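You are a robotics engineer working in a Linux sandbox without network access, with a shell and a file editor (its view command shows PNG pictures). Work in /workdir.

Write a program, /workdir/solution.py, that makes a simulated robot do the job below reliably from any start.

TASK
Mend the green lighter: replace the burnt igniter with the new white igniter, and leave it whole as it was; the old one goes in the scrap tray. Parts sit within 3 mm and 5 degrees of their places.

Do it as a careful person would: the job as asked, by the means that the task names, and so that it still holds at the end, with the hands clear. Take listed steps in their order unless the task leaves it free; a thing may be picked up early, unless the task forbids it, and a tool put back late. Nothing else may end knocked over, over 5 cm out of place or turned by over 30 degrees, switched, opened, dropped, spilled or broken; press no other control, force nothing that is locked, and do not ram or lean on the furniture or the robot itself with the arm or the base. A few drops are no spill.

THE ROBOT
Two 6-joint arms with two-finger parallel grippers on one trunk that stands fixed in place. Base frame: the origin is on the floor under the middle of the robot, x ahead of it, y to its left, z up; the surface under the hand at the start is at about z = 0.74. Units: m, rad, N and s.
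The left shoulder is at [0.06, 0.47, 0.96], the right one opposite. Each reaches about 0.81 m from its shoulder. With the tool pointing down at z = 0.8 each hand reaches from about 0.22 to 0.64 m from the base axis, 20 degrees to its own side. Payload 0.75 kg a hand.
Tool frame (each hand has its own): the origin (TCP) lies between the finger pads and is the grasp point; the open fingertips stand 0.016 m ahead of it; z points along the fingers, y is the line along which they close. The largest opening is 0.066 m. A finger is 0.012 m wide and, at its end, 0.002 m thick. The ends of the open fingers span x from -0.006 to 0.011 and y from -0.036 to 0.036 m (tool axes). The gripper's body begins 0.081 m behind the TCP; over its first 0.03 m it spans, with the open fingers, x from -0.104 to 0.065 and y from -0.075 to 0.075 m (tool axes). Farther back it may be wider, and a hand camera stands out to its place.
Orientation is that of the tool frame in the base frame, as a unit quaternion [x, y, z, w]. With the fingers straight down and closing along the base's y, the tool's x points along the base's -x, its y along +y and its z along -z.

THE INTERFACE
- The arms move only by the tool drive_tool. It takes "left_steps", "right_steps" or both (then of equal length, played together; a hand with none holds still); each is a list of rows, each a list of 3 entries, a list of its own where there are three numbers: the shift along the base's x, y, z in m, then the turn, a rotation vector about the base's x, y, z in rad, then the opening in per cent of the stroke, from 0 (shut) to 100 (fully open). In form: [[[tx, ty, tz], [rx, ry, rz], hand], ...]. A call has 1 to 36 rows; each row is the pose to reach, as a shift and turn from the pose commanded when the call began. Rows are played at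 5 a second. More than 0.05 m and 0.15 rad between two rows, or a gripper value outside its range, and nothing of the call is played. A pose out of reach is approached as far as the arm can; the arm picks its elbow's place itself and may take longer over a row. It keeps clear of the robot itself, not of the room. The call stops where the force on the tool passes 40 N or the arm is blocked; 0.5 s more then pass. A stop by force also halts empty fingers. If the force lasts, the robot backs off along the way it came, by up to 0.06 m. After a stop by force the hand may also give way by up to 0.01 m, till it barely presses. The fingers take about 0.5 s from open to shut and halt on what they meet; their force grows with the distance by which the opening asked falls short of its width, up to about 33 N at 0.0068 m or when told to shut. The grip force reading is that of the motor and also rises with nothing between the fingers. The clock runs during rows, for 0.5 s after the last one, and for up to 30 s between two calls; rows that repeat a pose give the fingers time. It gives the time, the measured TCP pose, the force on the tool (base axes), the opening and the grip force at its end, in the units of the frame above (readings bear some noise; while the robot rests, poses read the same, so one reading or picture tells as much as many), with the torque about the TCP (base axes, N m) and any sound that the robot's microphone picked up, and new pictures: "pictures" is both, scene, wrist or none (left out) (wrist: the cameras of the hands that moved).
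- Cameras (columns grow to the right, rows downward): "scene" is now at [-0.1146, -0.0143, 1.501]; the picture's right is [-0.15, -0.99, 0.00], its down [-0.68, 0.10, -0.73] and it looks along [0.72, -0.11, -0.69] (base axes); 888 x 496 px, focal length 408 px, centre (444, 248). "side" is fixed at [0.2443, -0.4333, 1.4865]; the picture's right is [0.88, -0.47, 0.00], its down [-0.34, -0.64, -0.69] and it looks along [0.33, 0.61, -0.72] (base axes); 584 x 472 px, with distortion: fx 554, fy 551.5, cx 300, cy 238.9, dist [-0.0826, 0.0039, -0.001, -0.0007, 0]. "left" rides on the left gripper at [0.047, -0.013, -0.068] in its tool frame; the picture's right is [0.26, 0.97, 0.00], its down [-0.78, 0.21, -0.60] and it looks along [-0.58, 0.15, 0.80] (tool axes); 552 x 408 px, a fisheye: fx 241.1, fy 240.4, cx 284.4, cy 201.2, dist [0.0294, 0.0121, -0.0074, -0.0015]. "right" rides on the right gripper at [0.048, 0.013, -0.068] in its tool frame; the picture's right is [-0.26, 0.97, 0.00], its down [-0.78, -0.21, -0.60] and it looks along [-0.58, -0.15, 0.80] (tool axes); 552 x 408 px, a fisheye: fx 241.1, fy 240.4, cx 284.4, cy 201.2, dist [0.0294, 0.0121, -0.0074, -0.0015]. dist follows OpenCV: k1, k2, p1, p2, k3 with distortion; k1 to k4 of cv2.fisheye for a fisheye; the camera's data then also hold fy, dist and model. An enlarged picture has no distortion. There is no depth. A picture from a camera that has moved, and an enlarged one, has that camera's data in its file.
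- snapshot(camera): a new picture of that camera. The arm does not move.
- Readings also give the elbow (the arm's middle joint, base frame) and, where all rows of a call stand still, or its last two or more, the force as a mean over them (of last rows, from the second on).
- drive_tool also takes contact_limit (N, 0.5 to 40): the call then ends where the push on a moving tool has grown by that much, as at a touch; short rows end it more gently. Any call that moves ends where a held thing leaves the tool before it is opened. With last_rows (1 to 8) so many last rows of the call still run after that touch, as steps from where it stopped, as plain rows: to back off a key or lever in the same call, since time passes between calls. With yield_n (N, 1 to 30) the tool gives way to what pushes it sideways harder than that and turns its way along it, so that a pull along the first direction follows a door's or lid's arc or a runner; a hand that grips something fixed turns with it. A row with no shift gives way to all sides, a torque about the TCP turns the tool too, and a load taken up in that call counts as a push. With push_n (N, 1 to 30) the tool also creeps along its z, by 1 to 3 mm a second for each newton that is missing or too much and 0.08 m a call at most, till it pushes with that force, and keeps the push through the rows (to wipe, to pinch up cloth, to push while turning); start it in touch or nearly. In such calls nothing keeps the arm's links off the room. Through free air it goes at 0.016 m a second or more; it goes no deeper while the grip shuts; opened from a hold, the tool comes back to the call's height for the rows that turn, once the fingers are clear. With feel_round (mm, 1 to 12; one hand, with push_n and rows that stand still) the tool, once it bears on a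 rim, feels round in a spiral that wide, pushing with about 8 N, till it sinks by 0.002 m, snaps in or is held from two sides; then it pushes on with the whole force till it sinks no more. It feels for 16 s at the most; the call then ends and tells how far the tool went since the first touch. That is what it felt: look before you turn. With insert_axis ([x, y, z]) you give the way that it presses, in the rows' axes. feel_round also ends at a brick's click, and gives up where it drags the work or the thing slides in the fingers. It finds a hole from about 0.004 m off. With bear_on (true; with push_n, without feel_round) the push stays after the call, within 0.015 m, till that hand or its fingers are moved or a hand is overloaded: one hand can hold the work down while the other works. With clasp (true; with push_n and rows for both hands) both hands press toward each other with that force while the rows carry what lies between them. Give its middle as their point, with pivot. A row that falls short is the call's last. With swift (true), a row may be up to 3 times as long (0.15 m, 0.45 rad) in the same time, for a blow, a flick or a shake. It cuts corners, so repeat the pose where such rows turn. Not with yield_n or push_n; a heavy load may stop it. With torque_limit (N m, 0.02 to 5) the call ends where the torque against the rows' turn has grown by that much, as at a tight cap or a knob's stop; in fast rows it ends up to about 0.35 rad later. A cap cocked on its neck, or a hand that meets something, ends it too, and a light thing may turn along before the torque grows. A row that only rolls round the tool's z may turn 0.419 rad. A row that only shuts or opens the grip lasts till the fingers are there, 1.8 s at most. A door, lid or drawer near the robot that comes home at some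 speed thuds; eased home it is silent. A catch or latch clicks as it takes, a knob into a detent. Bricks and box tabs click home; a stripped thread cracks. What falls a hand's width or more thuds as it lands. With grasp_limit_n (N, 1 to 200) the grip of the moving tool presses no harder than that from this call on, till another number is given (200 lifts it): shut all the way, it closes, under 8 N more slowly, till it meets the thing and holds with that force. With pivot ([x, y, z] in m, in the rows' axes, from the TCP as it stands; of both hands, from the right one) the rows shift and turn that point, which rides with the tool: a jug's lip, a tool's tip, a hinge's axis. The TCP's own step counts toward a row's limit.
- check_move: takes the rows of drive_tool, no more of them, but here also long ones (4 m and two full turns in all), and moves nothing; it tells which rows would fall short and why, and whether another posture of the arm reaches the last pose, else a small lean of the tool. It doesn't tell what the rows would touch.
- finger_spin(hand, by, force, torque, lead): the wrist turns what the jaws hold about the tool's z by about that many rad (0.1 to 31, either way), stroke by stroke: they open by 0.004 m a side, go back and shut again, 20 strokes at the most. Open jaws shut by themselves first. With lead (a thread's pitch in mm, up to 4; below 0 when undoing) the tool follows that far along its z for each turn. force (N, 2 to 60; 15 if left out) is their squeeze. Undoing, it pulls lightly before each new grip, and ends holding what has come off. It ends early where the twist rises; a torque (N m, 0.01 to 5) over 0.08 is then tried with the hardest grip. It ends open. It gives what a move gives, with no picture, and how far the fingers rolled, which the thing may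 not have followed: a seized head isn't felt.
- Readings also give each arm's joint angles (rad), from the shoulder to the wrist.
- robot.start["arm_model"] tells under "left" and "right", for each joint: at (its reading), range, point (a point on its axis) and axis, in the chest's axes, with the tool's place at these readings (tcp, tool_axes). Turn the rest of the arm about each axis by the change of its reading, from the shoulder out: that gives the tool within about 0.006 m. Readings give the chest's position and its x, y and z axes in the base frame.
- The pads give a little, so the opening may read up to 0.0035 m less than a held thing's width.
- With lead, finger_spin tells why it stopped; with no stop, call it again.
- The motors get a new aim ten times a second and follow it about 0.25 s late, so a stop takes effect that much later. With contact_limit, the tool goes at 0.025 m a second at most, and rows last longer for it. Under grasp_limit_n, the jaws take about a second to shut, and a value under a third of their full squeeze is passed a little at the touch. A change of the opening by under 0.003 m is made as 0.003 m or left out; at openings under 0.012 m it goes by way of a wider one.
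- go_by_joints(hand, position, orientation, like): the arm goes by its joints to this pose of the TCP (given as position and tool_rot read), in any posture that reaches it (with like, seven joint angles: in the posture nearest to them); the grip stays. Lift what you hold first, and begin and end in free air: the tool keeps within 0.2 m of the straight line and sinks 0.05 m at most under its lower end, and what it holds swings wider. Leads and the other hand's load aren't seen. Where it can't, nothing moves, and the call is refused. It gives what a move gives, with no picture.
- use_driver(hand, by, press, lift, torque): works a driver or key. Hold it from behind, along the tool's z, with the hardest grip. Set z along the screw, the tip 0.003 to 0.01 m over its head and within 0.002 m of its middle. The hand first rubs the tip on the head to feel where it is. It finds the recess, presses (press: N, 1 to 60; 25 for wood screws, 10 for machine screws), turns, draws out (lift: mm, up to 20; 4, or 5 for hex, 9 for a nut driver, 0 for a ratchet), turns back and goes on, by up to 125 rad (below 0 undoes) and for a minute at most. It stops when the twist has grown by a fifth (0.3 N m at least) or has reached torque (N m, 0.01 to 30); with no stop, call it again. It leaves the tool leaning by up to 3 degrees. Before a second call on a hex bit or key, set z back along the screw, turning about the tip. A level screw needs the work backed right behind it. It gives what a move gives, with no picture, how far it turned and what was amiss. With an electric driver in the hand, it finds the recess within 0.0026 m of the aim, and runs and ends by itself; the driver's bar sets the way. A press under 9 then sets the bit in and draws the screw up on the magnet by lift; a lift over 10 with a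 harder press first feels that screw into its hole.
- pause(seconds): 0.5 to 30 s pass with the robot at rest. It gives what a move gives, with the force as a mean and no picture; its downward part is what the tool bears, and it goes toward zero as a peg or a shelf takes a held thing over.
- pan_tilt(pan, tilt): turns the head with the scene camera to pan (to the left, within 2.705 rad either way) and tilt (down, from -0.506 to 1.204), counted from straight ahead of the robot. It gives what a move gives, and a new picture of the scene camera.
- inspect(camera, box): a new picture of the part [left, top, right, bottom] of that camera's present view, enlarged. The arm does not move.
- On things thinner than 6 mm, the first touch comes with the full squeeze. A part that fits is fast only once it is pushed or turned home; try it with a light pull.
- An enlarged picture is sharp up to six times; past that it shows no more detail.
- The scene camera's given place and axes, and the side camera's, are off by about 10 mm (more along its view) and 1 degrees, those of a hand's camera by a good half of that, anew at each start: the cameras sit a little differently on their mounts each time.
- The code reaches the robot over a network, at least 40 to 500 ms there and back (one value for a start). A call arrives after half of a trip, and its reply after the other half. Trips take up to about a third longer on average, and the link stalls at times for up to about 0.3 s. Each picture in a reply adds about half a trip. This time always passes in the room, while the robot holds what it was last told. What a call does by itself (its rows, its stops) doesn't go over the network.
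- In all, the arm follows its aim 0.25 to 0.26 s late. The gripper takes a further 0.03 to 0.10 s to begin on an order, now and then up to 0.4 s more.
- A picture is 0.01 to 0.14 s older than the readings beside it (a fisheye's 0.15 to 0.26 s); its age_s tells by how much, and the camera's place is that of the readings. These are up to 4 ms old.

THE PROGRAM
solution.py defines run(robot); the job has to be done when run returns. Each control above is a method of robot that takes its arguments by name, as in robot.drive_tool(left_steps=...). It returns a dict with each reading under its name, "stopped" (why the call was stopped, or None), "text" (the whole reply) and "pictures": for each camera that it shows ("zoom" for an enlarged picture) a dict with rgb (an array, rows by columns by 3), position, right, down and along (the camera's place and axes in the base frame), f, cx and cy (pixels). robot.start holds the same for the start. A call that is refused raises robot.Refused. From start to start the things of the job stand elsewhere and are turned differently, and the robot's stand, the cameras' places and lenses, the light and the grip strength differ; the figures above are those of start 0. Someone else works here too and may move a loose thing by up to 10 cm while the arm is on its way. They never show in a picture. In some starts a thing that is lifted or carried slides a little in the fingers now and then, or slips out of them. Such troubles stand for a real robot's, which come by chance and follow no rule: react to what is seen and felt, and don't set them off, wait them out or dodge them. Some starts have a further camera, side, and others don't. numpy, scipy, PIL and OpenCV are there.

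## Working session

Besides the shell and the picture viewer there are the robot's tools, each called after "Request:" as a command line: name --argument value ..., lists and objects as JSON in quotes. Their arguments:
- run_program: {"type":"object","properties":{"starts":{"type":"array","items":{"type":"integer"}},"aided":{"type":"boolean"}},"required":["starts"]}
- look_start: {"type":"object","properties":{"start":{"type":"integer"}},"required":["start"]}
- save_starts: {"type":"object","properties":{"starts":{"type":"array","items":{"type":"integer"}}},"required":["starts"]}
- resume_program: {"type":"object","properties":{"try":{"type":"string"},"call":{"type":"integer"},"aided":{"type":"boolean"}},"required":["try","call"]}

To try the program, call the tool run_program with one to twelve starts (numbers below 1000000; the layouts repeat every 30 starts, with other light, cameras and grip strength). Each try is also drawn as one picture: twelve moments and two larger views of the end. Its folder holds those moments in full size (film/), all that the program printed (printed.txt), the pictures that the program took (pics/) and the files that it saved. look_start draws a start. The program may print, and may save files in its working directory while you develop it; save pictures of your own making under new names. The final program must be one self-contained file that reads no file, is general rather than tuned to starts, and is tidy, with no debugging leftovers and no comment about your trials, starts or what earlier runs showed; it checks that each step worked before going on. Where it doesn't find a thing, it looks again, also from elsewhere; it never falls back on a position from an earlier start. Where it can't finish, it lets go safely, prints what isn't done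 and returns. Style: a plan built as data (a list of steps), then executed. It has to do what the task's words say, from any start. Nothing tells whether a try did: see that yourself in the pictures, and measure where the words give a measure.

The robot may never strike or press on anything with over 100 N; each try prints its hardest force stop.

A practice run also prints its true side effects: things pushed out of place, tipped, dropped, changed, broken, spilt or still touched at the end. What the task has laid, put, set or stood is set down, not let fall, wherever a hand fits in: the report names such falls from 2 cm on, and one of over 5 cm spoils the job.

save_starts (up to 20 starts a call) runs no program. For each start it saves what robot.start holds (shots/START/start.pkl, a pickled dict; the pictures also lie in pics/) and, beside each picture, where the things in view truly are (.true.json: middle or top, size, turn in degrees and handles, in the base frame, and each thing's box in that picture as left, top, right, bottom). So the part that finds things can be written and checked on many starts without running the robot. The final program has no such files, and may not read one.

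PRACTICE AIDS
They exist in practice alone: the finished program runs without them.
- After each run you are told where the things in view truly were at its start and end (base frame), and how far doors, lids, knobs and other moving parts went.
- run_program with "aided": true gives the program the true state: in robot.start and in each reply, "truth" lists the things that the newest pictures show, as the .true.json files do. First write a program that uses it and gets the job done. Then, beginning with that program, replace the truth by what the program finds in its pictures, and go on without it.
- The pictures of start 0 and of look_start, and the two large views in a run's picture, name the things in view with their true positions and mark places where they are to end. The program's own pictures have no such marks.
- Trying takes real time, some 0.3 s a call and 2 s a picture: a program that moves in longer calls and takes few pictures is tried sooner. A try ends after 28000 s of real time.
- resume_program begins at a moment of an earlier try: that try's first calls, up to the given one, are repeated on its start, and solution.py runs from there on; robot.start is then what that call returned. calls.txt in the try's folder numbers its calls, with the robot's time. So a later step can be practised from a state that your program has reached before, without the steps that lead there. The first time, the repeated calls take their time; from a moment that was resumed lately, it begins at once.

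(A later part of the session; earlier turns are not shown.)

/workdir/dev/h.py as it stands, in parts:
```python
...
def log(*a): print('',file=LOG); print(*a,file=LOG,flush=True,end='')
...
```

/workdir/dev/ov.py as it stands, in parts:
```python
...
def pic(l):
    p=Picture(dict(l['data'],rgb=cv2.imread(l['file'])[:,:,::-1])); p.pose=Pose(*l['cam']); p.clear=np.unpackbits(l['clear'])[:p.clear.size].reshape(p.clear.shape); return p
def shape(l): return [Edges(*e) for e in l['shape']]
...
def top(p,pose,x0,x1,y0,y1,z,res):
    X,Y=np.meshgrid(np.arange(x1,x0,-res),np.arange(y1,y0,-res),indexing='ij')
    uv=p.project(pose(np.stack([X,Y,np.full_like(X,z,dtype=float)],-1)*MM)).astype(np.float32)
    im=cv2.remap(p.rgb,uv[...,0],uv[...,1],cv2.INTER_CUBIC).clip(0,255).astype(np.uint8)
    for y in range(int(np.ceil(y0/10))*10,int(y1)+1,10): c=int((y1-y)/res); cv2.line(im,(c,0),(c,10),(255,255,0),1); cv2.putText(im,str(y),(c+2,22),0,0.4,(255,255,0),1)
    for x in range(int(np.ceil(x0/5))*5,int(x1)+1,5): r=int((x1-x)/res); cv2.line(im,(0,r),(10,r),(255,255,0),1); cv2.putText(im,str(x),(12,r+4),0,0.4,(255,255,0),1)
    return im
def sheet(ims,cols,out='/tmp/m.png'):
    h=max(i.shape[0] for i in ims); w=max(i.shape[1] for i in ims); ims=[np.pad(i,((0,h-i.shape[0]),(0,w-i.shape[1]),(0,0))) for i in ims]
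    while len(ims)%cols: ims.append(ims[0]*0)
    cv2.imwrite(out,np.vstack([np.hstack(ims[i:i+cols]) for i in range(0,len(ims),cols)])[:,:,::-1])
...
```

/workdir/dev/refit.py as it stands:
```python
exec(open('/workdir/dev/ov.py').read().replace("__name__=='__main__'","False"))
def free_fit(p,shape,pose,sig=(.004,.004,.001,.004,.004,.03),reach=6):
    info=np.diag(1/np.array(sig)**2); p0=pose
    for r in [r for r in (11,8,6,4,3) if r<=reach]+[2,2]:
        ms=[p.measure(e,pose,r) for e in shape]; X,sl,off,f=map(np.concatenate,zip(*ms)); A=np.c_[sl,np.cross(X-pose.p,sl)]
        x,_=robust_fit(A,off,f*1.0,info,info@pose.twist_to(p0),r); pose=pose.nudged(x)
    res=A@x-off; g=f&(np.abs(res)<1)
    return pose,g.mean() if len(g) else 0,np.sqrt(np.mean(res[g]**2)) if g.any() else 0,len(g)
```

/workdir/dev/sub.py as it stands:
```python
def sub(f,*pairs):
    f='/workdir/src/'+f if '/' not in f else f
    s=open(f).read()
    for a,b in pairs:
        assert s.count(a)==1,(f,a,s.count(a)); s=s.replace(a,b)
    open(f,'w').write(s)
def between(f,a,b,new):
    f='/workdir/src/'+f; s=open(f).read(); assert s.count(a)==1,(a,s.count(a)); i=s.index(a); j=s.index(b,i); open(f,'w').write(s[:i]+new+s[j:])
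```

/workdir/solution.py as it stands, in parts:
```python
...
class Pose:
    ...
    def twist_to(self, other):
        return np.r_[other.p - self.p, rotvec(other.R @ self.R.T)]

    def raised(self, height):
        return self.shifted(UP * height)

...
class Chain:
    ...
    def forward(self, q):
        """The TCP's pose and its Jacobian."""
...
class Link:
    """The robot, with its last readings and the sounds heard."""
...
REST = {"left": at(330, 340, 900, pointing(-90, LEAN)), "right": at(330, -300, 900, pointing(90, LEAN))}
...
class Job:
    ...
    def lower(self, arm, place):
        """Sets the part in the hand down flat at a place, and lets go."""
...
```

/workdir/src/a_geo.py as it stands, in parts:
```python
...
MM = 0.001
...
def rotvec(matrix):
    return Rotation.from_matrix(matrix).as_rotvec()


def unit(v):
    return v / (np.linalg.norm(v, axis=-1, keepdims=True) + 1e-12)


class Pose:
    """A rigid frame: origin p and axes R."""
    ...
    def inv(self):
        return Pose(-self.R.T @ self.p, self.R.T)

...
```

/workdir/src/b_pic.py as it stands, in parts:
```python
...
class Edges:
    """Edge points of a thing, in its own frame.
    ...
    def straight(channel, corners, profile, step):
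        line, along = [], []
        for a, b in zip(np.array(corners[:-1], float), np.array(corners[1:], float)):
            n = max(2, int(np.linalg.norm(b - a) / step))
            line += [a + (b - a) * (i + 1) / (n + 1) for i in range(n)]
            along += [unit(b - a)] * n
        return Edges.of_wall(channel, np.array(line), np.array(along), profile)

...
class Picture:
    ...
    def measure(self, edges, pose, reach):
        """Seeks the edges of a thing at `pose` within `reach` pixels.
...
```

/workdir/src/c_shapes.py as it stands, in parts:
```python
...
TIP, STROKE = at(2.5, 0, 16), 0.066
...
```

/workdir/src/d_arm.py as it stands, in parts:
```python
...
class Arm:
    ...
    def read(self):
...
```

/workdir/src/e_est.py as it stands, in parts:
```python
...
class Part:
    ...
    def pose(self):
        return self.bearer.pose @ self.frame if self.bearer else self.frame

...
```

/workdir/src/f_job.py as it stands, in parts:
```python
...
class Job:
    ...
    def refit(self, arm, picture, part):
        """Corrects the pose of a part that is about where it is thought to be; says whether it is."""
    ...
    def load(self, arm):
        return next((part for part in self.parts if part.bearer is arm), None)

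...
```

View /tmp/m.png

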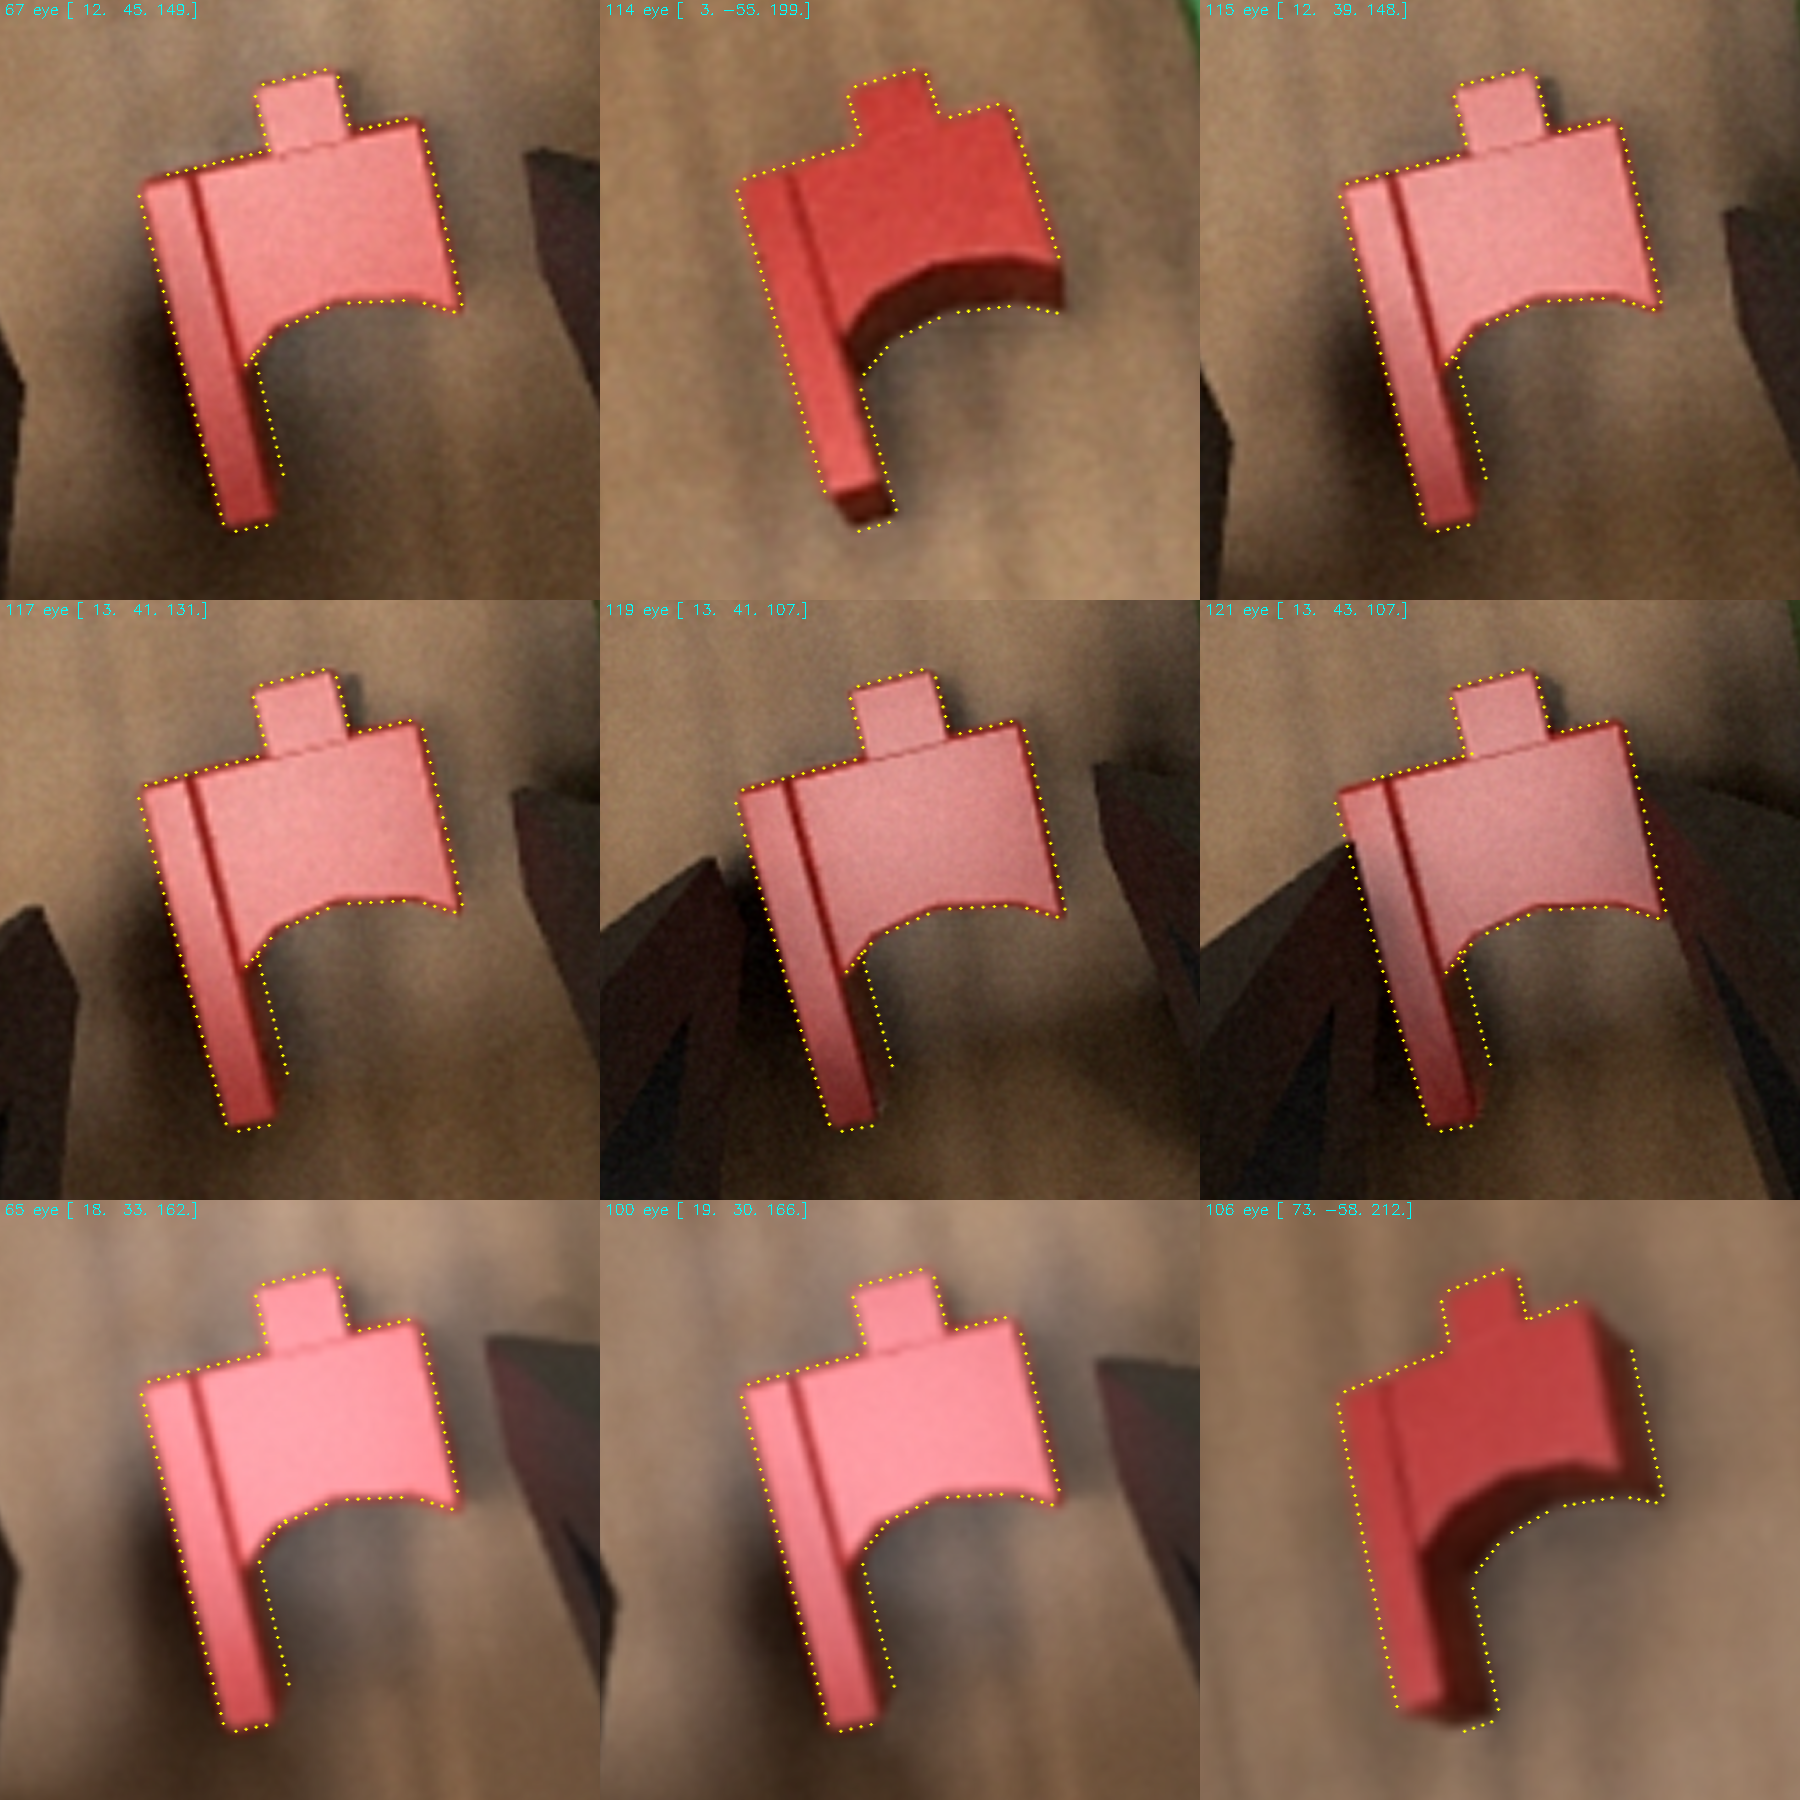

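```bash
cd /workdir && cat > /tmp/a.py <<'E'
exec(open('dev/refit.py').read())
from scipy.optimize import least_squares
C=np.array([(1.6, 41.4), (-12.9, 41.4), (-12.9, 1.6), (-7.4, 1.6), (-7.4, 19.3), (-2.0, 22.9),(5.0, 24.3), (13.0, 22.9), (17.8, 20.2), (17.8, 41.4), (10.4, 41.4),(10.4, 48.6), (1.6, 48.6), (1.6, 41.4)])
def model(C): return [Edges.straight("red",C[i:i+2],[(0,21)],1.0) for i in range(len(C)-1)]
D=[]
for run,idx in (('041_start1',(63,65,67,114,115,117,119,121,125,128,131,134,137,140,143,146)),('041_start0',(61,63,65,99,100,106,107,109))):
    L=load(run)
    for i in idx:
        l=L[i]; D.append((i,pic(l),Pose(*l['pose']),[v for k,v in l['truth'].items() if 'trigg' in k][0]))
for i,p,P,t in D:
    M=model(C); flat=t['tilt']==0
    Q,g,rms,n=free_fit(p,M,P,(.004,.004,.0002,.002,.002,.03) if flat else (.004,.004,.004,.1,.01,.03))
    s=''
    for e in M:
        X,sl,off,f=p.measure(e,Q,3); s+=' %5.2f'%np.median((off/np.linalg.norm(sl[:,:2],axis=1))[f]*1e3) if f.sum()>1 else '     .'
    print('%3d %.2f %.2f'%(i,g,rms),s,'|',t['tilt'],t['centre'][2],np.round(Q(np.array([2.45,25.1,13.5])*MM)[2]*1e3,1),np.round(np.degrees(rotvec(Q.R)),1))
E
python3 /tmp/a.py
```

```text
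 63 0.86 0.47   0.20  0.02 -0.69  0.42  0.22  0.01  0.17  0.35 -0.11  0.16  0.01 -0.07  0.24 | 0 0.754 754.8 [ 1.   0.4 -2.7]
 65 0.90 0.48   0.23 -0.00 -0.08  0.32  0.35  0.07  0.06  0.19 -0.12  0.31  0.01 -0.04  0.22 | 1 0.796 797.0 [ 2.3 -0.8 -0.7]
 67 0.92 0.41   0.35  0.00 -0.68  0.52  0.31  0.09  0.14  0.30 -0.02  0.33  0.06 -0.01  0.24 | 0 0.747 747.5 [ 0.  -0.  -0.3]
114 1.00 0.26   0.04 -0.01 -0.45  0.35  0.22 -0.02  0.05  0.41 -0.11  0.05 -0.01 -0.02  0.05 | 0 0.747 747.5 [-0.   0.   1.8]
115 0.92 0.38   0.30  0.00 -0.75  0.53  0.39  0.07  0.11  0.22 -0.02  0.25  0.19 -0.04  0.13 | 0 0.747 747.5 [0. 0. 2.]
117 0.93 0.39   0.22 -0.01 -0.75  0.41  0.38  0.03  0.09  0.28 -0.04  0.16  0.12 -0.12  0.18 | 0 0.747 747.5 [0. 0. 2.]
119 0.95 0.43   0.21 -0.04 -0.83  0.27  0.25 -0.03  0.04  0.29 -0.14  0.07  0.06 -0.11  0.16 | 0 0.747 747.4 [-0.  -0.   1.9]
121 0.85 0.43   0.16 -0.01 -0.62  0.41  0.39 -0.02  0.13  0.26 -0.14  0.08  0.07 -0.16  0.14 | 0 0.748 747.6 [ 0.9 -0.1  1.8]
125 0.93 0.49   0.17  0.01 -0.18  0.33  0.46  0.07  0.04  0.21 -0.19  0.30  0.05 -0.11  0.24 | 2 0.79 791.5 [ 1.1 -0.4 -3.4]
128 0.96 0.45   0.21  0.03 -0.10  0.16  0.43  0.04  0.07  0.27 -0.23  0.23  0.02 -0.14  0.26 | 1 0.766 767.3 [ 1.9  0.  -3.2]
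131 0.84 0.37   0.18  0.00 -0.00  0.61  0.59  0.07 -0.02  0.08 -0.12  0.27  0.02 -0.14  0.03 | 7 0.791 791.4 [-3.7 -0.4 -3.1]
134 0.90 0.43   0.10  0.06  0.01  0.31  0.43  0.02  0.00  0.26 -0.19  0.18  0.03 -0.24  0.06 | 7 0.765 765.7 [-3.8  0.1 -3.1]
137 0.82 0.38   0.14 -0.02  0.03  0.60  0.67  0.10 -0.02  0.15 -0.14  0.26  0.02 -0.21  0.05 | 7 0.791 791.9 [-3.6 -0.2 -3.2]
140 0.91 0.44   0.14  0.06 -0.02  0.41  0.38 -0.00  0.01  0.25 -0.23  0.22  0.01 -0.18  0.10 | 7 0.766 766.9 [-3.5 -0.  -2.8]
143 0.80 0.34   0.13  0.01 -0.02  0.60  0.59  0.04 -0.03  0.09  0.03  0.27 -0.01 -0.16  0.02 | 7 0.792 792.2 [-3.3 -0.  -3.6]
146 0.89 0.44   0.11  0.06 -0.02  0.42  0.46 -0.00  0.02  0.28 -0.23  0.21  0.03 -0.21  0.12 | 7 0.767 767.7 [-3.2 -0.  -3.4]
 61 0.88 0.49   0.20  0.07 -0.52  0.42  0.39  0.09  0.17  0.36 -0.00  0.23  0.04  0.02  0.28 | 0 0.754 754.3 [ 0.5 -0.1 -3.4]
 63 0.91 0.45   0.24  0.05 -0.41  0.31  0.45  0.11  0.15  0.28 -0.04  0.19  0.03 -0.02  0.22 | 0 0.797 797.8 [ 0.6 -0.8  0. ]
 65 0.93 0.43   0.22  0.11 -0.33  0.60  0.65  0.31  0.25  0.32  0.08  0.32  0.11  0.01  0.40 | 0 0.747 747.6 [ 0.  -0.  -0.1]
 99 0.86 0.28   0.15  0.04 -0.15  1.02  0.51  0.21  0.37  0.80  0.11  0.21  0.03 -0.01  0.18 | 0 0.747 747.5 [ 0.  -0.  -0.1]
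100 0.89 0.35   0.19  0.05 -0.45  0.67  0.64  0.18  0.20  0.15  0.08  0.30  0.09 -0.01  0.30 | 0 0.747 747.6 [ 0.  -0.  -0.2]
106 1.00 0.18   0.10  0.05 -0.02  0.20  0.25 -0.04  0.11  0.38  0.02  0.04  0.02  0.10  0.15 | 0 0.747 747.5 [ 0.   0.  -0.5]
107 0.87 0.36   0.16  0.09 -0.40  0.73  0.74  0.21  0.11  0.29  0.11  0.26  0.05 -0.00  0.36 | 0 0.747 747.6 [ 0. -0. -1.]
109 0.91 0.41   0.21  0.08 -0.72  0.53  0.52  0.09  0.14  0.22  0.06  0.21  0.10 -0.03  0.25 | 0 0.747 747.6 [ 0.  -0.  -0.8]
```

```bash
cd /workdir && cat > /tmp/a.py <<'E'
exec(open('dev/refit.py').read())
C=np.array([(1.6, 41.4), (-12.9, 41.4), (-12.9, 1.6), (-7.4, 1.6), (-7.4, 19.3), (-2.0, 22.9),(5.0, 24.3), (13.0, 22.9), (17.8, 20.2), (17.8, 41.4), (10.4, 41.4),(10.4, 48.6), (1.6, 48.6), (1.6, 41.4)])
def model(C): return [Edges.straight("red",C[i:i+2],[(0,21)],1.0) for i in range(len(C)-1)]
D=[]
for run,idx in (('041_start1',(63,65,67,114,115,117,119,121,125,128,131,134,137,140,143,146)),('041_start0',(61,63,65,99,100,106,107,109))):
    L=load(run)
    for i in idx:
        l=L[i]; D.append((i,pic(l),Pose(*l['pose']),[v for k,v in l['truth'].items() if 'trigg' in k][0]))
for it in range(4):
  O=[]
  for i,p,P,t in D:
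    M=model(C); flat=t['centre'][2]==0.747
    Q,g,rms,n=free_fit(p,M,P,(.004,.004,.0002,.002,.002,.03) if flat else (.004,.004,.004,.1,.01,.03))
    o=[]
    for e in M:
        X,sl,off,f=p.measure(e,Q,3); o.append(np.median((off/np.linalg.norm(sl[:,:2],axis=1))[f]*1e3) if f.sum()>1 else np.nan)
    if flat: O.append(o)
    if it==3: print('%3d %.2f %.2f'%(i,g,rms),*['%5.2f'%x for x in o],'|',t['tilt'],t['centre'][2],np.round(Q(np.array([2.45,25.1,13.5])*MM)[2]*1e3,1),np.round(np.degrees(rotvec(Q.R)),1))
  o=np.nanmedian(O,0); d=unit(np.diff(C,axis=0)); n=d[:,::-1]*[1,-1]; c=(C[:-1]*n).sum(1)+o
  if it<3:
    C=np.array([np.linalg.solve(np.array([n[k-1],n[k]]),[c[k-1],c[k]]) for k in range(len(n))]); C=np.vstack([C,C[:1]])
print(C.round(2).tolist())
E
python3 /tmp/a.py
```

```text
 63 0.98 0.25 -0.01 -0.04  0.01 -0.03 -0.04 -0.00  0.02  0.01 -0.03  0.02  0.01  0.04  0.01 | 0 0.754 754.2 [ 0.6  0.4 -3. ]
 65 0.98 0.24  0.03 -0.09  0.03 -0.15 -0.07  0.04  0.02  0.01 -0.03  0.01  0.02  0.05  0.04 | 1 0.796 796.6 [-0.5 -0.8 -0.5]
 67 1.00 0.14  0.08 -0.04 -0.09  0.02 -0.00  0.06  0.02  0.06 -0.07  0.06 -0.01 -0.08  0.00 | 0 0.747 747.5 [-0.  -0.  -0.3]
114 0.99 0.16 -0.15 -0.07  0.03 -0.05 -0.18 -0.15 -0.15  0.03 -0.15 -0.09 -0.10  0.03 -0.15 | 0 0.747 747.4 [-0.   0.   1.6]
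115 1.00 0.17  0.02 -0.02 -0.15  0.03  0.07  0.03 -0.02 -0.03 -0.08  0.01  0.06 -0.06 -0.04 | 0 0.747 747.4 [-0.   0.   1.8]
117 1.00 0.22 -0.01 -0.05 -0.17 -0.04  0.00 -0.03 -0.04 -0.05 -0.10 -0.04  0.01 -0.11 -0.01 | 0 0.747 747.4 [-0.  -0.   1.7]
119 0.99 0.34 -0.04 -0.11 -0.19 -0.14 -0.07 -0.10 -0.12 -0.09 -0.17 -0.09 -0.01 -0.07 -0.03 | 0 0.747 747.3 [-0.  -0.   1.6]
121 0.98 0.22  0.00 -0.04  0.00 -0.06  0.04 -0.01  0.02 -0.04 -0.04 -0.03  0.06  0.03 -0.00 | 0 0.748 746.7 [-0.3 -0.1  1.6]
125 0.97 0.24 -0.00 -0.06 -0.01 -0.17  0.10  0.02 -0.01 -0.02 -0.09  0.03  0.12  0.01 -0.00 | 2 0.79 791.0 [-1.5 -0.4 -3.2]
128 1.00 0.30  0.00 -0.08  0.00 -0.13  0.12  0.03 -0.04 -0.06 -0.04 -0.00  0.10  0.00  0.02 | 1 0.766 766.8 [-1.2  0.1 -3.2]
131 0.97 0.27  0.04  0.01  0.05  0.03  0.15  0.01 -0.02 -0.01 -0.14 -0.05 -0.03  0.01 -0.08 | 7 0.791 791.4 [-6.9 -0.4 -2.7]
134 0.99 0.23 -0.00 -0.02  0.06 -0.06  0.07 -0.03 -0.05  0.00 -0.11 -0.01  0.03 -0.01 -0.07 | 7 0.765 765.5 [-7.2  0.1 -2.9]
137 0.97 0.24  0.03  0.02  0.06  0.02  0.18  0.01 -0.05  0.03 -0.16 -0.00 -0.03 -0.02 -0.07 | 7 0.791 791.8 [-6.8 -0.3 -2.8]
140 1.00 0.29  0.00 -0.02  0.11 -0.03  0.01 -0.05 -0.03  0.05 -0.16 -0.00  0.03 -0.00 -0.09 | 7 0.766 766.7 [-6.5 -0.  -2.6]
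143 0.97 0.21 -0.01  0.01  0.00  0.03  0.13 -0.02 -0.04 -0.01 -0.00  0.01 -0.06  0.00 -0.12 | 7 0.792 792.2 [-6.5 -0.  -3.2]
146 1.00 0.23  0.00 -0.02  0.11 -0.04  0.08 -0.06 -0.05  0.05 -0.16  0.01  0.04 -0.01 -0.07 | 7 0.767 767.5 [-6.3 -0.  -3.2]
 61 1.00 0.23 -0.02 -0.00 -0.05 -0.02  0.02 -0.01 -0.00  0.01 -0.02  0.04  0.01  0.04  0.01 | 0 0.754 754.3 [ 0.4 -0.2 -3.5]
 63 0.99 0.22  0.04 -0.03  0.03 -0.17  0.10  0.03  0.02 -0.03 -0.07 -0.01 -0.01  0.04 -0.01 | 0 0.797 797.8 [-0.1 -0.8 -0.1]
 65 1.00 0.19  0.12  0.07  0.04  0.03  0.17  0.12  0.11  0.01  0.03  0.15  0.12  0.08  0.08 | 0 0.747 747.6 [ 0.  -0.   0.1]
 99 0.99 0.26  0.07  0.06  0.17  0.40 -0.03 -0.01  0.18  0.44  0.03  0.06 -0.02  0.11 -0.09 | 0 0.747 747.5 [ 0.  -0.   0.1]
100 1.00 0.16  0.02  0.04 -0.01  0.07  0.17  0.05  0.04 -0.07  0.02  0.08  0.06  0.01  0.02 | 0 0.747 747.5 [ 0.  -0.  -0.1]
106 1.00 0.19 -0.11 -0.05  0.48 -0.22 -0.13 -0.18 -0.11 -0.02  0.03 -0.09 -0.12  0.18 -0.03 | 0 0.747 747.5 [-0.   0.  -0.8]
107 1.00 0.19  0.01  0.09 -0.01  0.11  0.23  0.04 -0.03  0.02  0.06  0.02  0.06  0.04  0.05 | 0 0.747 747.5 [ 0.  -0.  -0.8]
109 1.00 0.19 -0.01  0.05 -0.18  0.01  0.14 -0.01 -0.00 -0.06  0.02 -0.02  0.03 -0.03  0.01 | 0 0.747 747.5 [ 0.  -0.  -0.8]
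[[1.38, 41.63], [-12.9, 41.63], [-12.9, 2.11], [-6.83, 2.11], [-6.83, 19.23], [-1.22, 22.97], [4.94, 24.2], [12.55, 22.87], [17.89, 19.86], [17.89, 41.65], [10.48, 41.65], [10.48, 48.62], [1.38, 48.62], [1.38, 41.63]]
```

```bash
cd /workdir && grep -n "lighter r4 ok" runs/041_start1/log.txt | cut -c1-170 | sed -n 14,40p
```

```text
117:    fit[37] #82 R lighter r4 ok 1.00 n76 chi2 d[0.7 -2.1 0.0 -0.0 -0.2 0.0] tipd[0.0 0.9 -0.0] [361.9 -44.2 740.0][0.0 -0.0 -1.8]
120:    fit[39] #84 R lighter r4 ok 1.00 n60 chi0 d[-0.3 -0.5 0.2 -0.0 -0.0 -0.1] tipd[0.1 0.1 -0.2] [361.2 -44.7 740.0][0.0 -0.0 -2.0]
125:    fit[41] #88 R lighter r4 ok 0.93 n39 chi0 d[-0.3 -0.4 -0.0 -0.0 -0.1 0.1] tipd[0.1 0.1 0.0] [361.1 -45.0 740.0][0.0 -0.0 -1.9]
130:    fit[43] #92 L lighter r4 ok 0.82 n151 chi5 d[2.6 1.2 3.6 0.0 -0.1 0.3] tipd[-2.0 -0.6 -3.6] [362.0 -44.4 740.1][0.0 -0.0 -1.7]
133:    fit[45] #94 L lighter r4 ok 0.82 n150 chi1 d[0.5 0.2 -0.0 0.1 0.0 0.0] tipd[-0.1 -0.1 0.0] [365.3 -44.8 740.0][0.0 -0.0 -1.9]
138:    fit[47] #98 L lighter r4 ok 0.77 n141 chi1 d[0.6 0.7 0.1 0.1 0.0 0.1] tipd[-0.1 -0.2 -0.1] [365.9 -44.3 740.0][0.0 -0.0 -1.8]
171:    fit[54] #122 R lighter r4 ok 0.99 n160 chi1 d[-0.6 -0.6 0.6 0.1 0.0 -1.4] tipd[0.3 -0.1 -0.6] [364.9 -40.4 740.0][0.0 -0.0 -2.6]
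173:    fit[55] #124 R lighter r4 ok 0.99 n157 chi1 d[0.0 0.1 0.5 0.1 -0.1 0.1] tipd[0.1 -0.2 -0.6] [364.9 -40.6 740.0][0.0 -0.0 -2.5]
176:    fit[57] #126 R lighter r4 ok 0.99 n144 chi3 d[-0.5 -0.5 -0.8 -0.0 -0.0 -0.1] tipd[0.1 0.3 0.8] [364.5 -40.8 740.0][0.0 -0.0 -2.7]
181:    fit[59] #130 R lighter r4 ok 0.99 n119 chi1 d[-0.6 -0.2 -0.3 -0.0 -0.0 0.0] tipd[0.1 0.1 0.3] [364.1 -40.9 740.0][0.0 -0.0 -2.6]
186:    fit[61] #134 R lighter r4 ok 0.99 n110 chi1 d[0.7 -0.5 -0.1 -0.0 0.0 -0.2] tipd[-0.0 0.0 0.1] [365.0 -41.4 740.0][0.0 -0.0 -2.8]
210:    fit[70] #150 R lighter r4 ok 0.99 n183 chi1 d[1.7 0.8 -0.3 -0.0 -0.0 1.1] tipd[-0.2 0.0 0.3] [364.9 -40.7 740.0][0.0 0.0 -2.7]
212:    fit[71] #152 R lighter r4 ok 0.99 n132 chi1 d[-1.0 0.5 -0.2 -0.0 0.0 -0.0] tipd[0.3 -0.1 0.2] [364.3 -40.3 740.0][0.0 0.0 -2.7]
215:    fit[73] #154 R lighter r4 ok 0.99 n127 chi2 d[0.4 0.3 0.5 0.0 -0.0 0.1] tipd[-0.0 -0.2 -0.6] [365.1 -40.3 740.0][0.0 0.0 -2.6]
220:    fit[75] #158 R lighter r4 ok 0.99 n108 chi2 d[-0.4 -0.5 -0.6 -0.1 -0.1 0.0] tipd[0.1 0.2 0.7] [364.6 -40.5 740.0][-0.0 -0.0 -2.7]
266:    fit[92] #190 L lighter r4 ok 0.99 n117 chi2 d[2.0 3.9 -0.8 0.1 0.0 1.0] tipd[-0.4 -1.0 0.7] [365.4 -42.4 740.0][0.0 0.0 -2.8]
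269:    fit[94] #192 L lighter r4 ok 0.99 n107 chi1 d[0.7 0.1 -0.7 0.0 0.0 0.2] tipd[-0.2 -0.2 0.6] [365.8 -42.5 740.0][0.0 0.0 -2.6]
273:    fit[97] #194 L lighter r4 ok 0.99 n109 chi0 d[0.1 0.1 -0.1 0.0 -0.0 0.0] tipd[-0.0 -0.1 0.1] [365.6 -42.4 740.0][0.0 -0.0 -2.6]
287:    fit[100] #206 L lighter r4 ok 0.99 n104 chi1 d[-0.5 -0.7 -0.2 0.0 0.0 -0.0] tipd[0.0 -0.0 0.2] [365.0 -43.1 740.0][0.0 -0.0 -2.6]
291:    fit[103] #208 L lighter r4 ok 0.99 n107 chi0 d[0.1 0.6 0.0 0.0 -0.0 0.0] tipd[0.0 -0.1 -0.1] [365.4 -42.7 740.0][0.0 -0.0 -2.6]
301:    fit[105] #217 L lighter r4 ok 0.99 n137 chi1 d[0.5 -0.7 -0.0 0.0 0.0 -0.3] tipd[-0.1 0.0 0.0] [365.8 -43.4 740.0][0.0 0.0 -2.9]
343:    fit[124] #239 R lighter r4 ok 1.00 n132 chi2 d[-3.3 0.6 -0.2 -0.0 0.0 -1.7] tipd[0.2 -0.1 0.2] [366.4 -42.8 740.0][-0.0 0.0 -2.8]
346:    fit[126] #241 R lighter r4 ok 1.00 n112 chi0 d[0.0 -0.3 -0.1 0.0 0.0 -0.0] tipd[0.0 0.1 0.1] [366.4 -43.0 740.0][-0.0 0.0 -2.9]
350:    fit[129] #243 R lighter r4 ok 0.99 n105 chi1 d[0.3 -0.2 -0.5 -0.0 0.0 -0.1] tipd[0.0 0.2 0.5] [366.4 -43.0 740.0][-0.0 -0.0 -3.0]
368:    fit[132] #259 R lighter r4 ok 1.00 n115 chi2 d[1.5 0.7 -0.1 0.0 -0.1 0.1] tipd[-0.1 -0.1 0.1] [367.4 -42.5 740.0][-0.0 -0.0 -2.9]
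372:    fit[135] #261 R lighter r4 ok 0.99 n104 chi0 d[0.2 -0.1 -0.0 -0.0 0.0 -0.0] tipd[-0.0 0.0 0.0] [367.9 -42.5 740.0][-0.0 -0.0 -2.9]
387:    fit[138] #274 R lighter r4 ok 1.00 n116 chi3 d[1.1 1.4 -0.1 0.0 -0.1 0.2] tipd[-0.1 -0.2 0.1] [368.6 -41.3 740.0][-0.0 -0.0 -2.7]
```

```bash
cd /workdir && cat > /tmp/a.py <<'E'
exec(open('dev/refit.py').read())
L=load('041_start1'); ims=[]
C=np.array([[1.38, 41.63], [-12.9, 41.63], [-12.9, 2.11], [-6.83, 2.11], [-6.83, 19.23], [-1.22, 22.97], [4.94, 24.2], [12.55, 22.87], [17.89, 19.86], [17.89, 41.65], [10.48, 41.65], [10.48, 48.62], [1.38, 48.62], [1.38, 41.63]])
for i,z in ((71,11),(73,11),(105,11),(124,11)):
    l=L[i]; p=pic(l); P=Pose(*l['pose']); p.rgb=255*(cv2.imread(l['file'])[:,:,::-1].astype(np.float32)/255)**0.6
    res=0.1; im=top(p,P,-28,30,-20,70,z,res)
    cv2.polylines(im,[np.round(np.c_[(70-C[:,1])/res,(30-C[:,0])/res]).astype(np.int32)],True,(255,0,0),1)
    cv2.putText(im,'%d eye %s'%(i,np.round(P.inv()(p.pose.p)*1e3)),(4,50),0,0.5,(0,255,255),1); ims.append(im)
sheet(ims,2)
E
python3 /tmp/a.py
```

```text
(no output)
```

View /tmp/m.png

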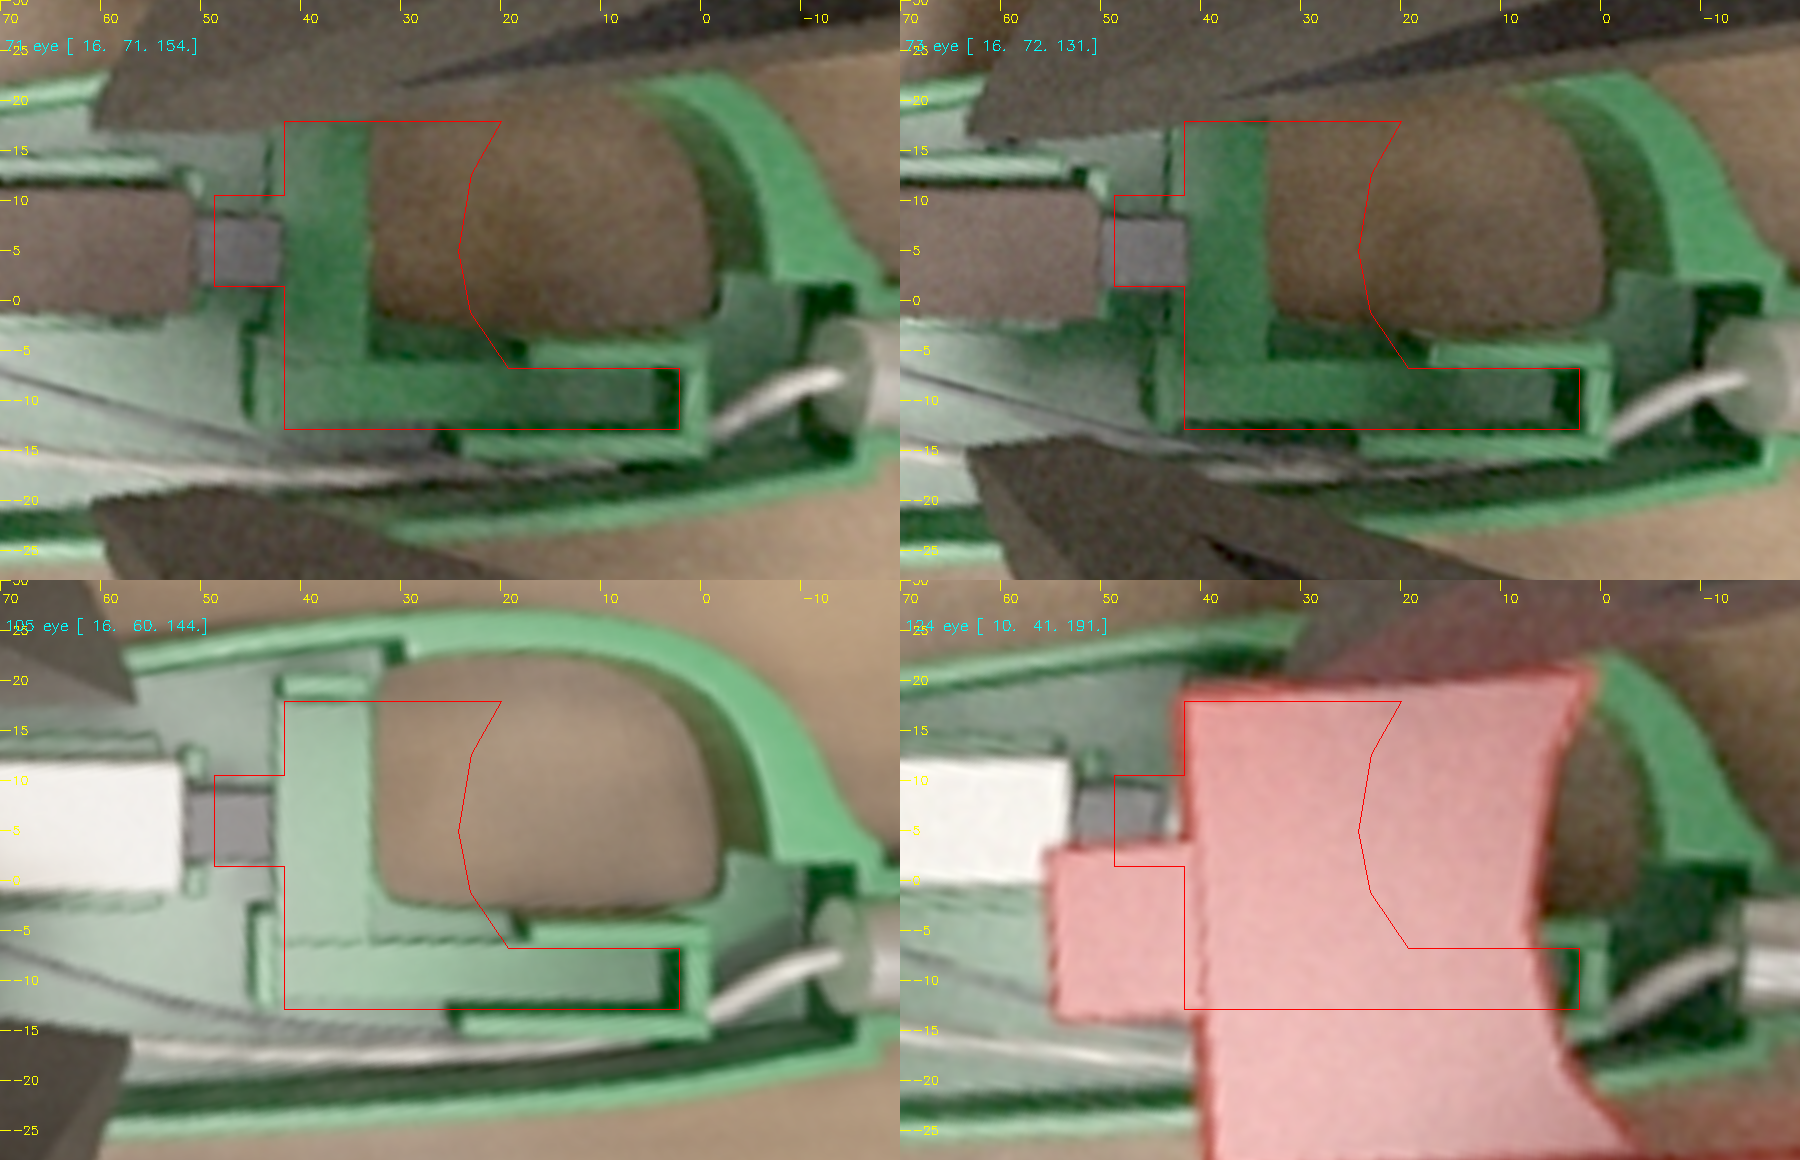

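```bash
cd /workdir && cat > /tmp/a.py <<'E'
exec(open('dev/sub.py').read())
between('c_shapes.py','TRIGGER = [','PLUNGER =','''TRIGGER = [Edges.straight("red", [(1.4, 41.6), (-12.9, 41.6), (-12.9, 2.1), (-6.85, 2.1), (-6.85, 19.2), (-1.2, 23.0),
                                  (4.9, 24.2), (12.55, 22.9), (17.9, 19.85), (17.9, 41.6), (10.5, 41.6), (10.5, 48.6),
                                  (1.4, 48.6), (1.4, 41.6)], [(0, 21)], 1.0)]
''')
E
python3 /tmp/a.py
cat src/[a-f]_*.py > solution.py; cat >> solution.py <<'E'
def run(robot):
    link=Link(robot)
    for arm in link.arms:
        here=arm.chain.forward(arm.command)[0]
        s=1 if arm.hand=='left' else -1
        for y in (-0.05,0.1,0.2,0.3,0.4):
            out=[]
            for x in (0.22,0.24,0.26,0.28,0.30):
                goal=Pose((x,s*y,0.744),REST[arm.hand].R)@TIP.inv()
                rows=[[t[:3].round(4).tolist(),t[3:].round(4).tolist(),100] for t in (here.twist_to(goal.raised(0.15)),here.twist_to(goal))]
                r=robot.check_move(**{arm.hand+'_steps':rows})
                if y==-0.05 and x in(0.22,0.30): print(r['text'][:400])
                out.append('short' if 'short' in r['text'] and 'no row' not in r['text'].lower() else 'ok')
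            print(arm.hand,s*y,out)
E
```

```text
(no output)
```

Request:
run_program --starts '[0]' --aided true

```text
start 0: the program ran to its end; ended at 5 s after 50 calls; force stops 0; side effects: none; picture: runs/042_start0/film.png
truly, at the start (base frame, m): white igniter middle [0.485, 0.285, 0.757], turned -90.0 degrees; red trigger middle [0.574, 0.172, 0.764], turned -90.0 degrees; green case cover middle [0.572, 0.202, 0.771], turned -90.0 degrees; nose collar middle [0.565, 0.116, 0.764], turned 88.0 degrees; scrap tray top [0.485, -0.135, 0.755], turned -90.0 degrees; scrap tray middle [0.485, -0.135, 0.762], turned -90.0 degrees; green lighter middle [0.572, 0.146, 0.76], turned -90.0 degrees; gas lighter board middle [0.555, 0.12, 0.745], turned -90.0 degrees
truly, at the end (base frame, m): white igniter middle [0.485, 0.285, 0.757], turned -90.0 degrees; red trigger middle [0.574, 0.172, 0.764], turned -90.0 degrees; green case cover middle [0.572, 0.202, 0.771], turned -90.0 degrees; nose collar middle [0.565, 0.116, 0.764], turned 88.0 degrees; scrap tray top [0.485, -0.135, 0.755], turned -90.0 degrees; scrap tray middle [0.485, -0.135, 0.762], turned -90.0 degrees; green lighter middle [0.572, 0.146, 0.76], turned -90.0 degrees; gas lighter board middle [0.555, 0.12, 0.745], turned -90.0 degrees
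left hand would fall short: row 2 (row 2: the arm would meet the robot's body; short by 0.074 m and 0.0 rad; no clear posture reaches the last pose from here; it does with the tool turned by [0.0, 0.489, -0.209] rad about the base axes)
left hand would fall short: row 1 (row 1: the arm would meet the other arm; short by 0.037 m and 0.157 rad; another posture of the arm reaches the last pose)
left -0.05 ['short', 'short', 'short', 'short', 'short']
left 0.1 ['short', 'short', 'ok', 'ok', 'ok']
left 0.2 ['short', 'short', 'ok', 'ok', 'ok']
left 0.3 ['short', 'short', 'ok', 'ok', 'ok']
left 0.4 ['short', 'short', 'ok', 'ok', 'ok']
right hand would fall short: row 2 (row 2: the arm would meet the robot's body; short by 0.07 m and 0.0 rad; no clear posture reaches the last pose from here; it does with the tool turned by [0.0, 0.489, 0.209] rad about the base axes)
every row is in reach
right 0.05 ['short', 'short', 'ok', 'ok', 'ok']
right -0.1 ['short', 'short', 'ok', 'ok', 'ok']
right -0.2 ['short', 'short', 'ok', 'ok', 'ok']
right -0.3 ['short', 'short', 'ok', 'ok', 'ok']
right -0.4 ['short', 'short', 'ok', 'ok', 'ok']
```

```bash
cd /workdir && cat > dev/held.py <<'E'
exec(open('/workdir/dev/refit.py').read())
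import re
def held(runs,name,key):
    D=[]
    for run in runs:
        L=load(run); txt=open(glob.glob('/workdir/runs/%s*'%run)[0]+'/log.txt').read()
        for m in re.finditer(r'fit\[(\d+)\] #\d+ . %s(\(held\))? r\d+ ok'%name,txt):
            l=L[int(m[1])]; t=[v for k,v in l['truth'].items() if key in k]
            D.append((run[:3]+run[9:]+':'+m[1],bool(m[2]),pic(l),Pose(*l['pose']),t[0] if t else None,shape(l)))
    return D
E
cat > /tmp/a.py <<'E'
exec(open('dev/held.py').read())
runs=['041_start0','041_start1','040_start0']
for name,key,c in (('new igniter','white',(0,0,6)),('burnt igniter','burnt',(0,0,6)),('cover','case cover',(0,64,19.5))):
  print(name)
  for i,h,p,P,t,S in held(runs,name,key):
    Q,g,rms,n=free_fit(p,S,P,(.004,.004,.004,.1,.01,.03))
    print(i,'H' if h else ' ','%.2f %.2f %d'%(g,rms,n),t and (t['tilt'],t['centre'][2]),'est',np.round(P(np.array(c)*MM)[2]*1e3,1),np.round(np.degrees(rotvec(P.R)),1),'free',np.round((Q(np.array(c)*MM)-P(np.array(c)*MM))*1e3,1),np.round(np.degrees(rotvec(Q.R)),1))
E
python3 /tmp/a.py
```

```text
new igniter
0410:79   0.87 0.25 123 (0, 0.757) est 757.0 [ 0.  -0.   0.2] free [0.1 0.3 0.9] [ 3.4 -0.1 -0.1]
0410:80   1.00 0.26 123 (0, 0.757) est 757.0 [ 0. -0. -1.] free [0.  0.  0.1] [ 0.5 -0.2 -1.1]
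0410:82   0.93 0.21 123 (0, 0.757) est 757.0 [ 0.  -0.  -1.1] free [-0.   0.1 -0.2] [ 1.1 -0.1 -1.2]
0410:84   0.93 0.26 123 (0, 0.757) est 757.0 [ 0.  -0.  -0.5] free [-0.1  0.2 -0.6] [ 2.5  0.  -0.7]
0410:86 H 0.92 0.25 87 (0, 0.757) est 756.6 [ 0.7 -0.  -1.5] free [ 0.   0.1 -0.1] [ 2.3 -0.1 -1.8]
0410:90 H 0.98 0.34 85 (0, 0.792) est 791.1 [ 0.8 -0.2 -3.8] free [-0.1  0.1  0.2] [ 2.7 -0.2 -3.4]
0410:93 H 0.94 0.46 84 (1, 0.769) est 769.0 [ 0.1 -0.7 -4. ] free [-0.1  0.3  1.7] [ 3.9 -0.6 -3.4]
0410:97   0.77 0.43 123 (0, 0.755) est 755.0 [-0.  -0.  -4.3] free [0.2 0.1 3.2] [ 0.4  0.  -4. ]
0411:82   0.80 0.33 123 (0, 0.757) est 757.0 [ 0. -0. -2.] free [0.2 0.5 1.9] [ 5.7 -0.  -2.1]
0411:83   0.94 0.21 123 (0, 0.757) est 757.0 [ 0.  -0.  -1.1] free [0.  0.1 0.2] [ 1.8  0.1 -1.2]
0411:85   0.93 0.20 123 (0, 0.757) est 757.0 [ 0.  -0.  -0.6] free [-0.   0.2 -0.3] [ 2.7 -0.  -0.8]
0411:87   0.89 0.34 123 (0, 0.757) est 757.0 [ 0.  -0.   0.2] free [-0.1  0.2 -0.5] [ 2.6  0.1 -0.2]
0411:89 H 0.92 0.31 91 (0, 0.757) est 756.5 [0.9 0.5 0.7] free [0.6 0.  0. ] [ 1.8  0.5 -1.4]
0411:93 H 0.93 0.32 90 (1, 0.791) est 789.5 [ 0.5  0.2 -2.7] free [0.4 0.1 0.4] [ 2.5  0.1 -3.8]
0411:96 H 0.88 0.35 90 (1, 0.769) est 768.3 [ 0.2  0.1 -2.7] free [0.4 0.2 1.5] [ 4.   0.2 -3.8]
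0411:99 H 0.96 0.26 90 (2, 0.792) est 791.1 [ 0.2  0.1 -2.8] free [0.3 0.1 0.7] [ 2.9  0.1 -3.8]
0411:102 H 0.77 0.29 88 (2, 0.768) est 767.4 [-0.4 -0.1 -2.7] free [0.3 0.2 1.2] [ 2.4 -0.1 -3.3]
0411:107   0.70 0.36 123 (0, 0.755) est 755.0 [ 0.  -0.  -4.4] free [0.2 0.3 2.4] [ 1.9  0.  -4.2]
burnt igniter
0410:75 H 0.77 0.22 71 (0, 0.755) est 755.4 [ 0.2  0.  -4.1] free [0.1 0.1 0.5] [ 2.5  0.2 -4.2]
0411:77 H 0.67 0.19 85 (0, 0.755) est 756.3 [ 0.6 -0.8 -2.5] free [0.2 0.1 1.1] [ 1.9 -0.7 -2.6]
cover
0410:49 H 0.99 0.17 167 (2, 0.803) est 798.8 [ 1.  -1.4  0.4] free [-0.  -0.4 -0.3] [ 1.5 -1.4  0.3]
0410:51   0.99 0.13 184 (0, 0.746) est 746.4 [-0.  -0.  -0.4] free [-0.  -0.1 -0.3] [ 0.3 -0.  -0.4]
0411:49 H 0.99 0.17 167 (2, 0.801) est 797.7 [ 1.7 -1.9 -0. ] free [-0.  -0.4 -0.2] [ 2.  -1.9 -0.1]
0411:51   0.99 0.13 184 (0, 0.746) est 746.4 [-0.  -0.  -0.3] free [-0.  -0.2 -0.3] [ 0.4 -0.1 -0.4]
```

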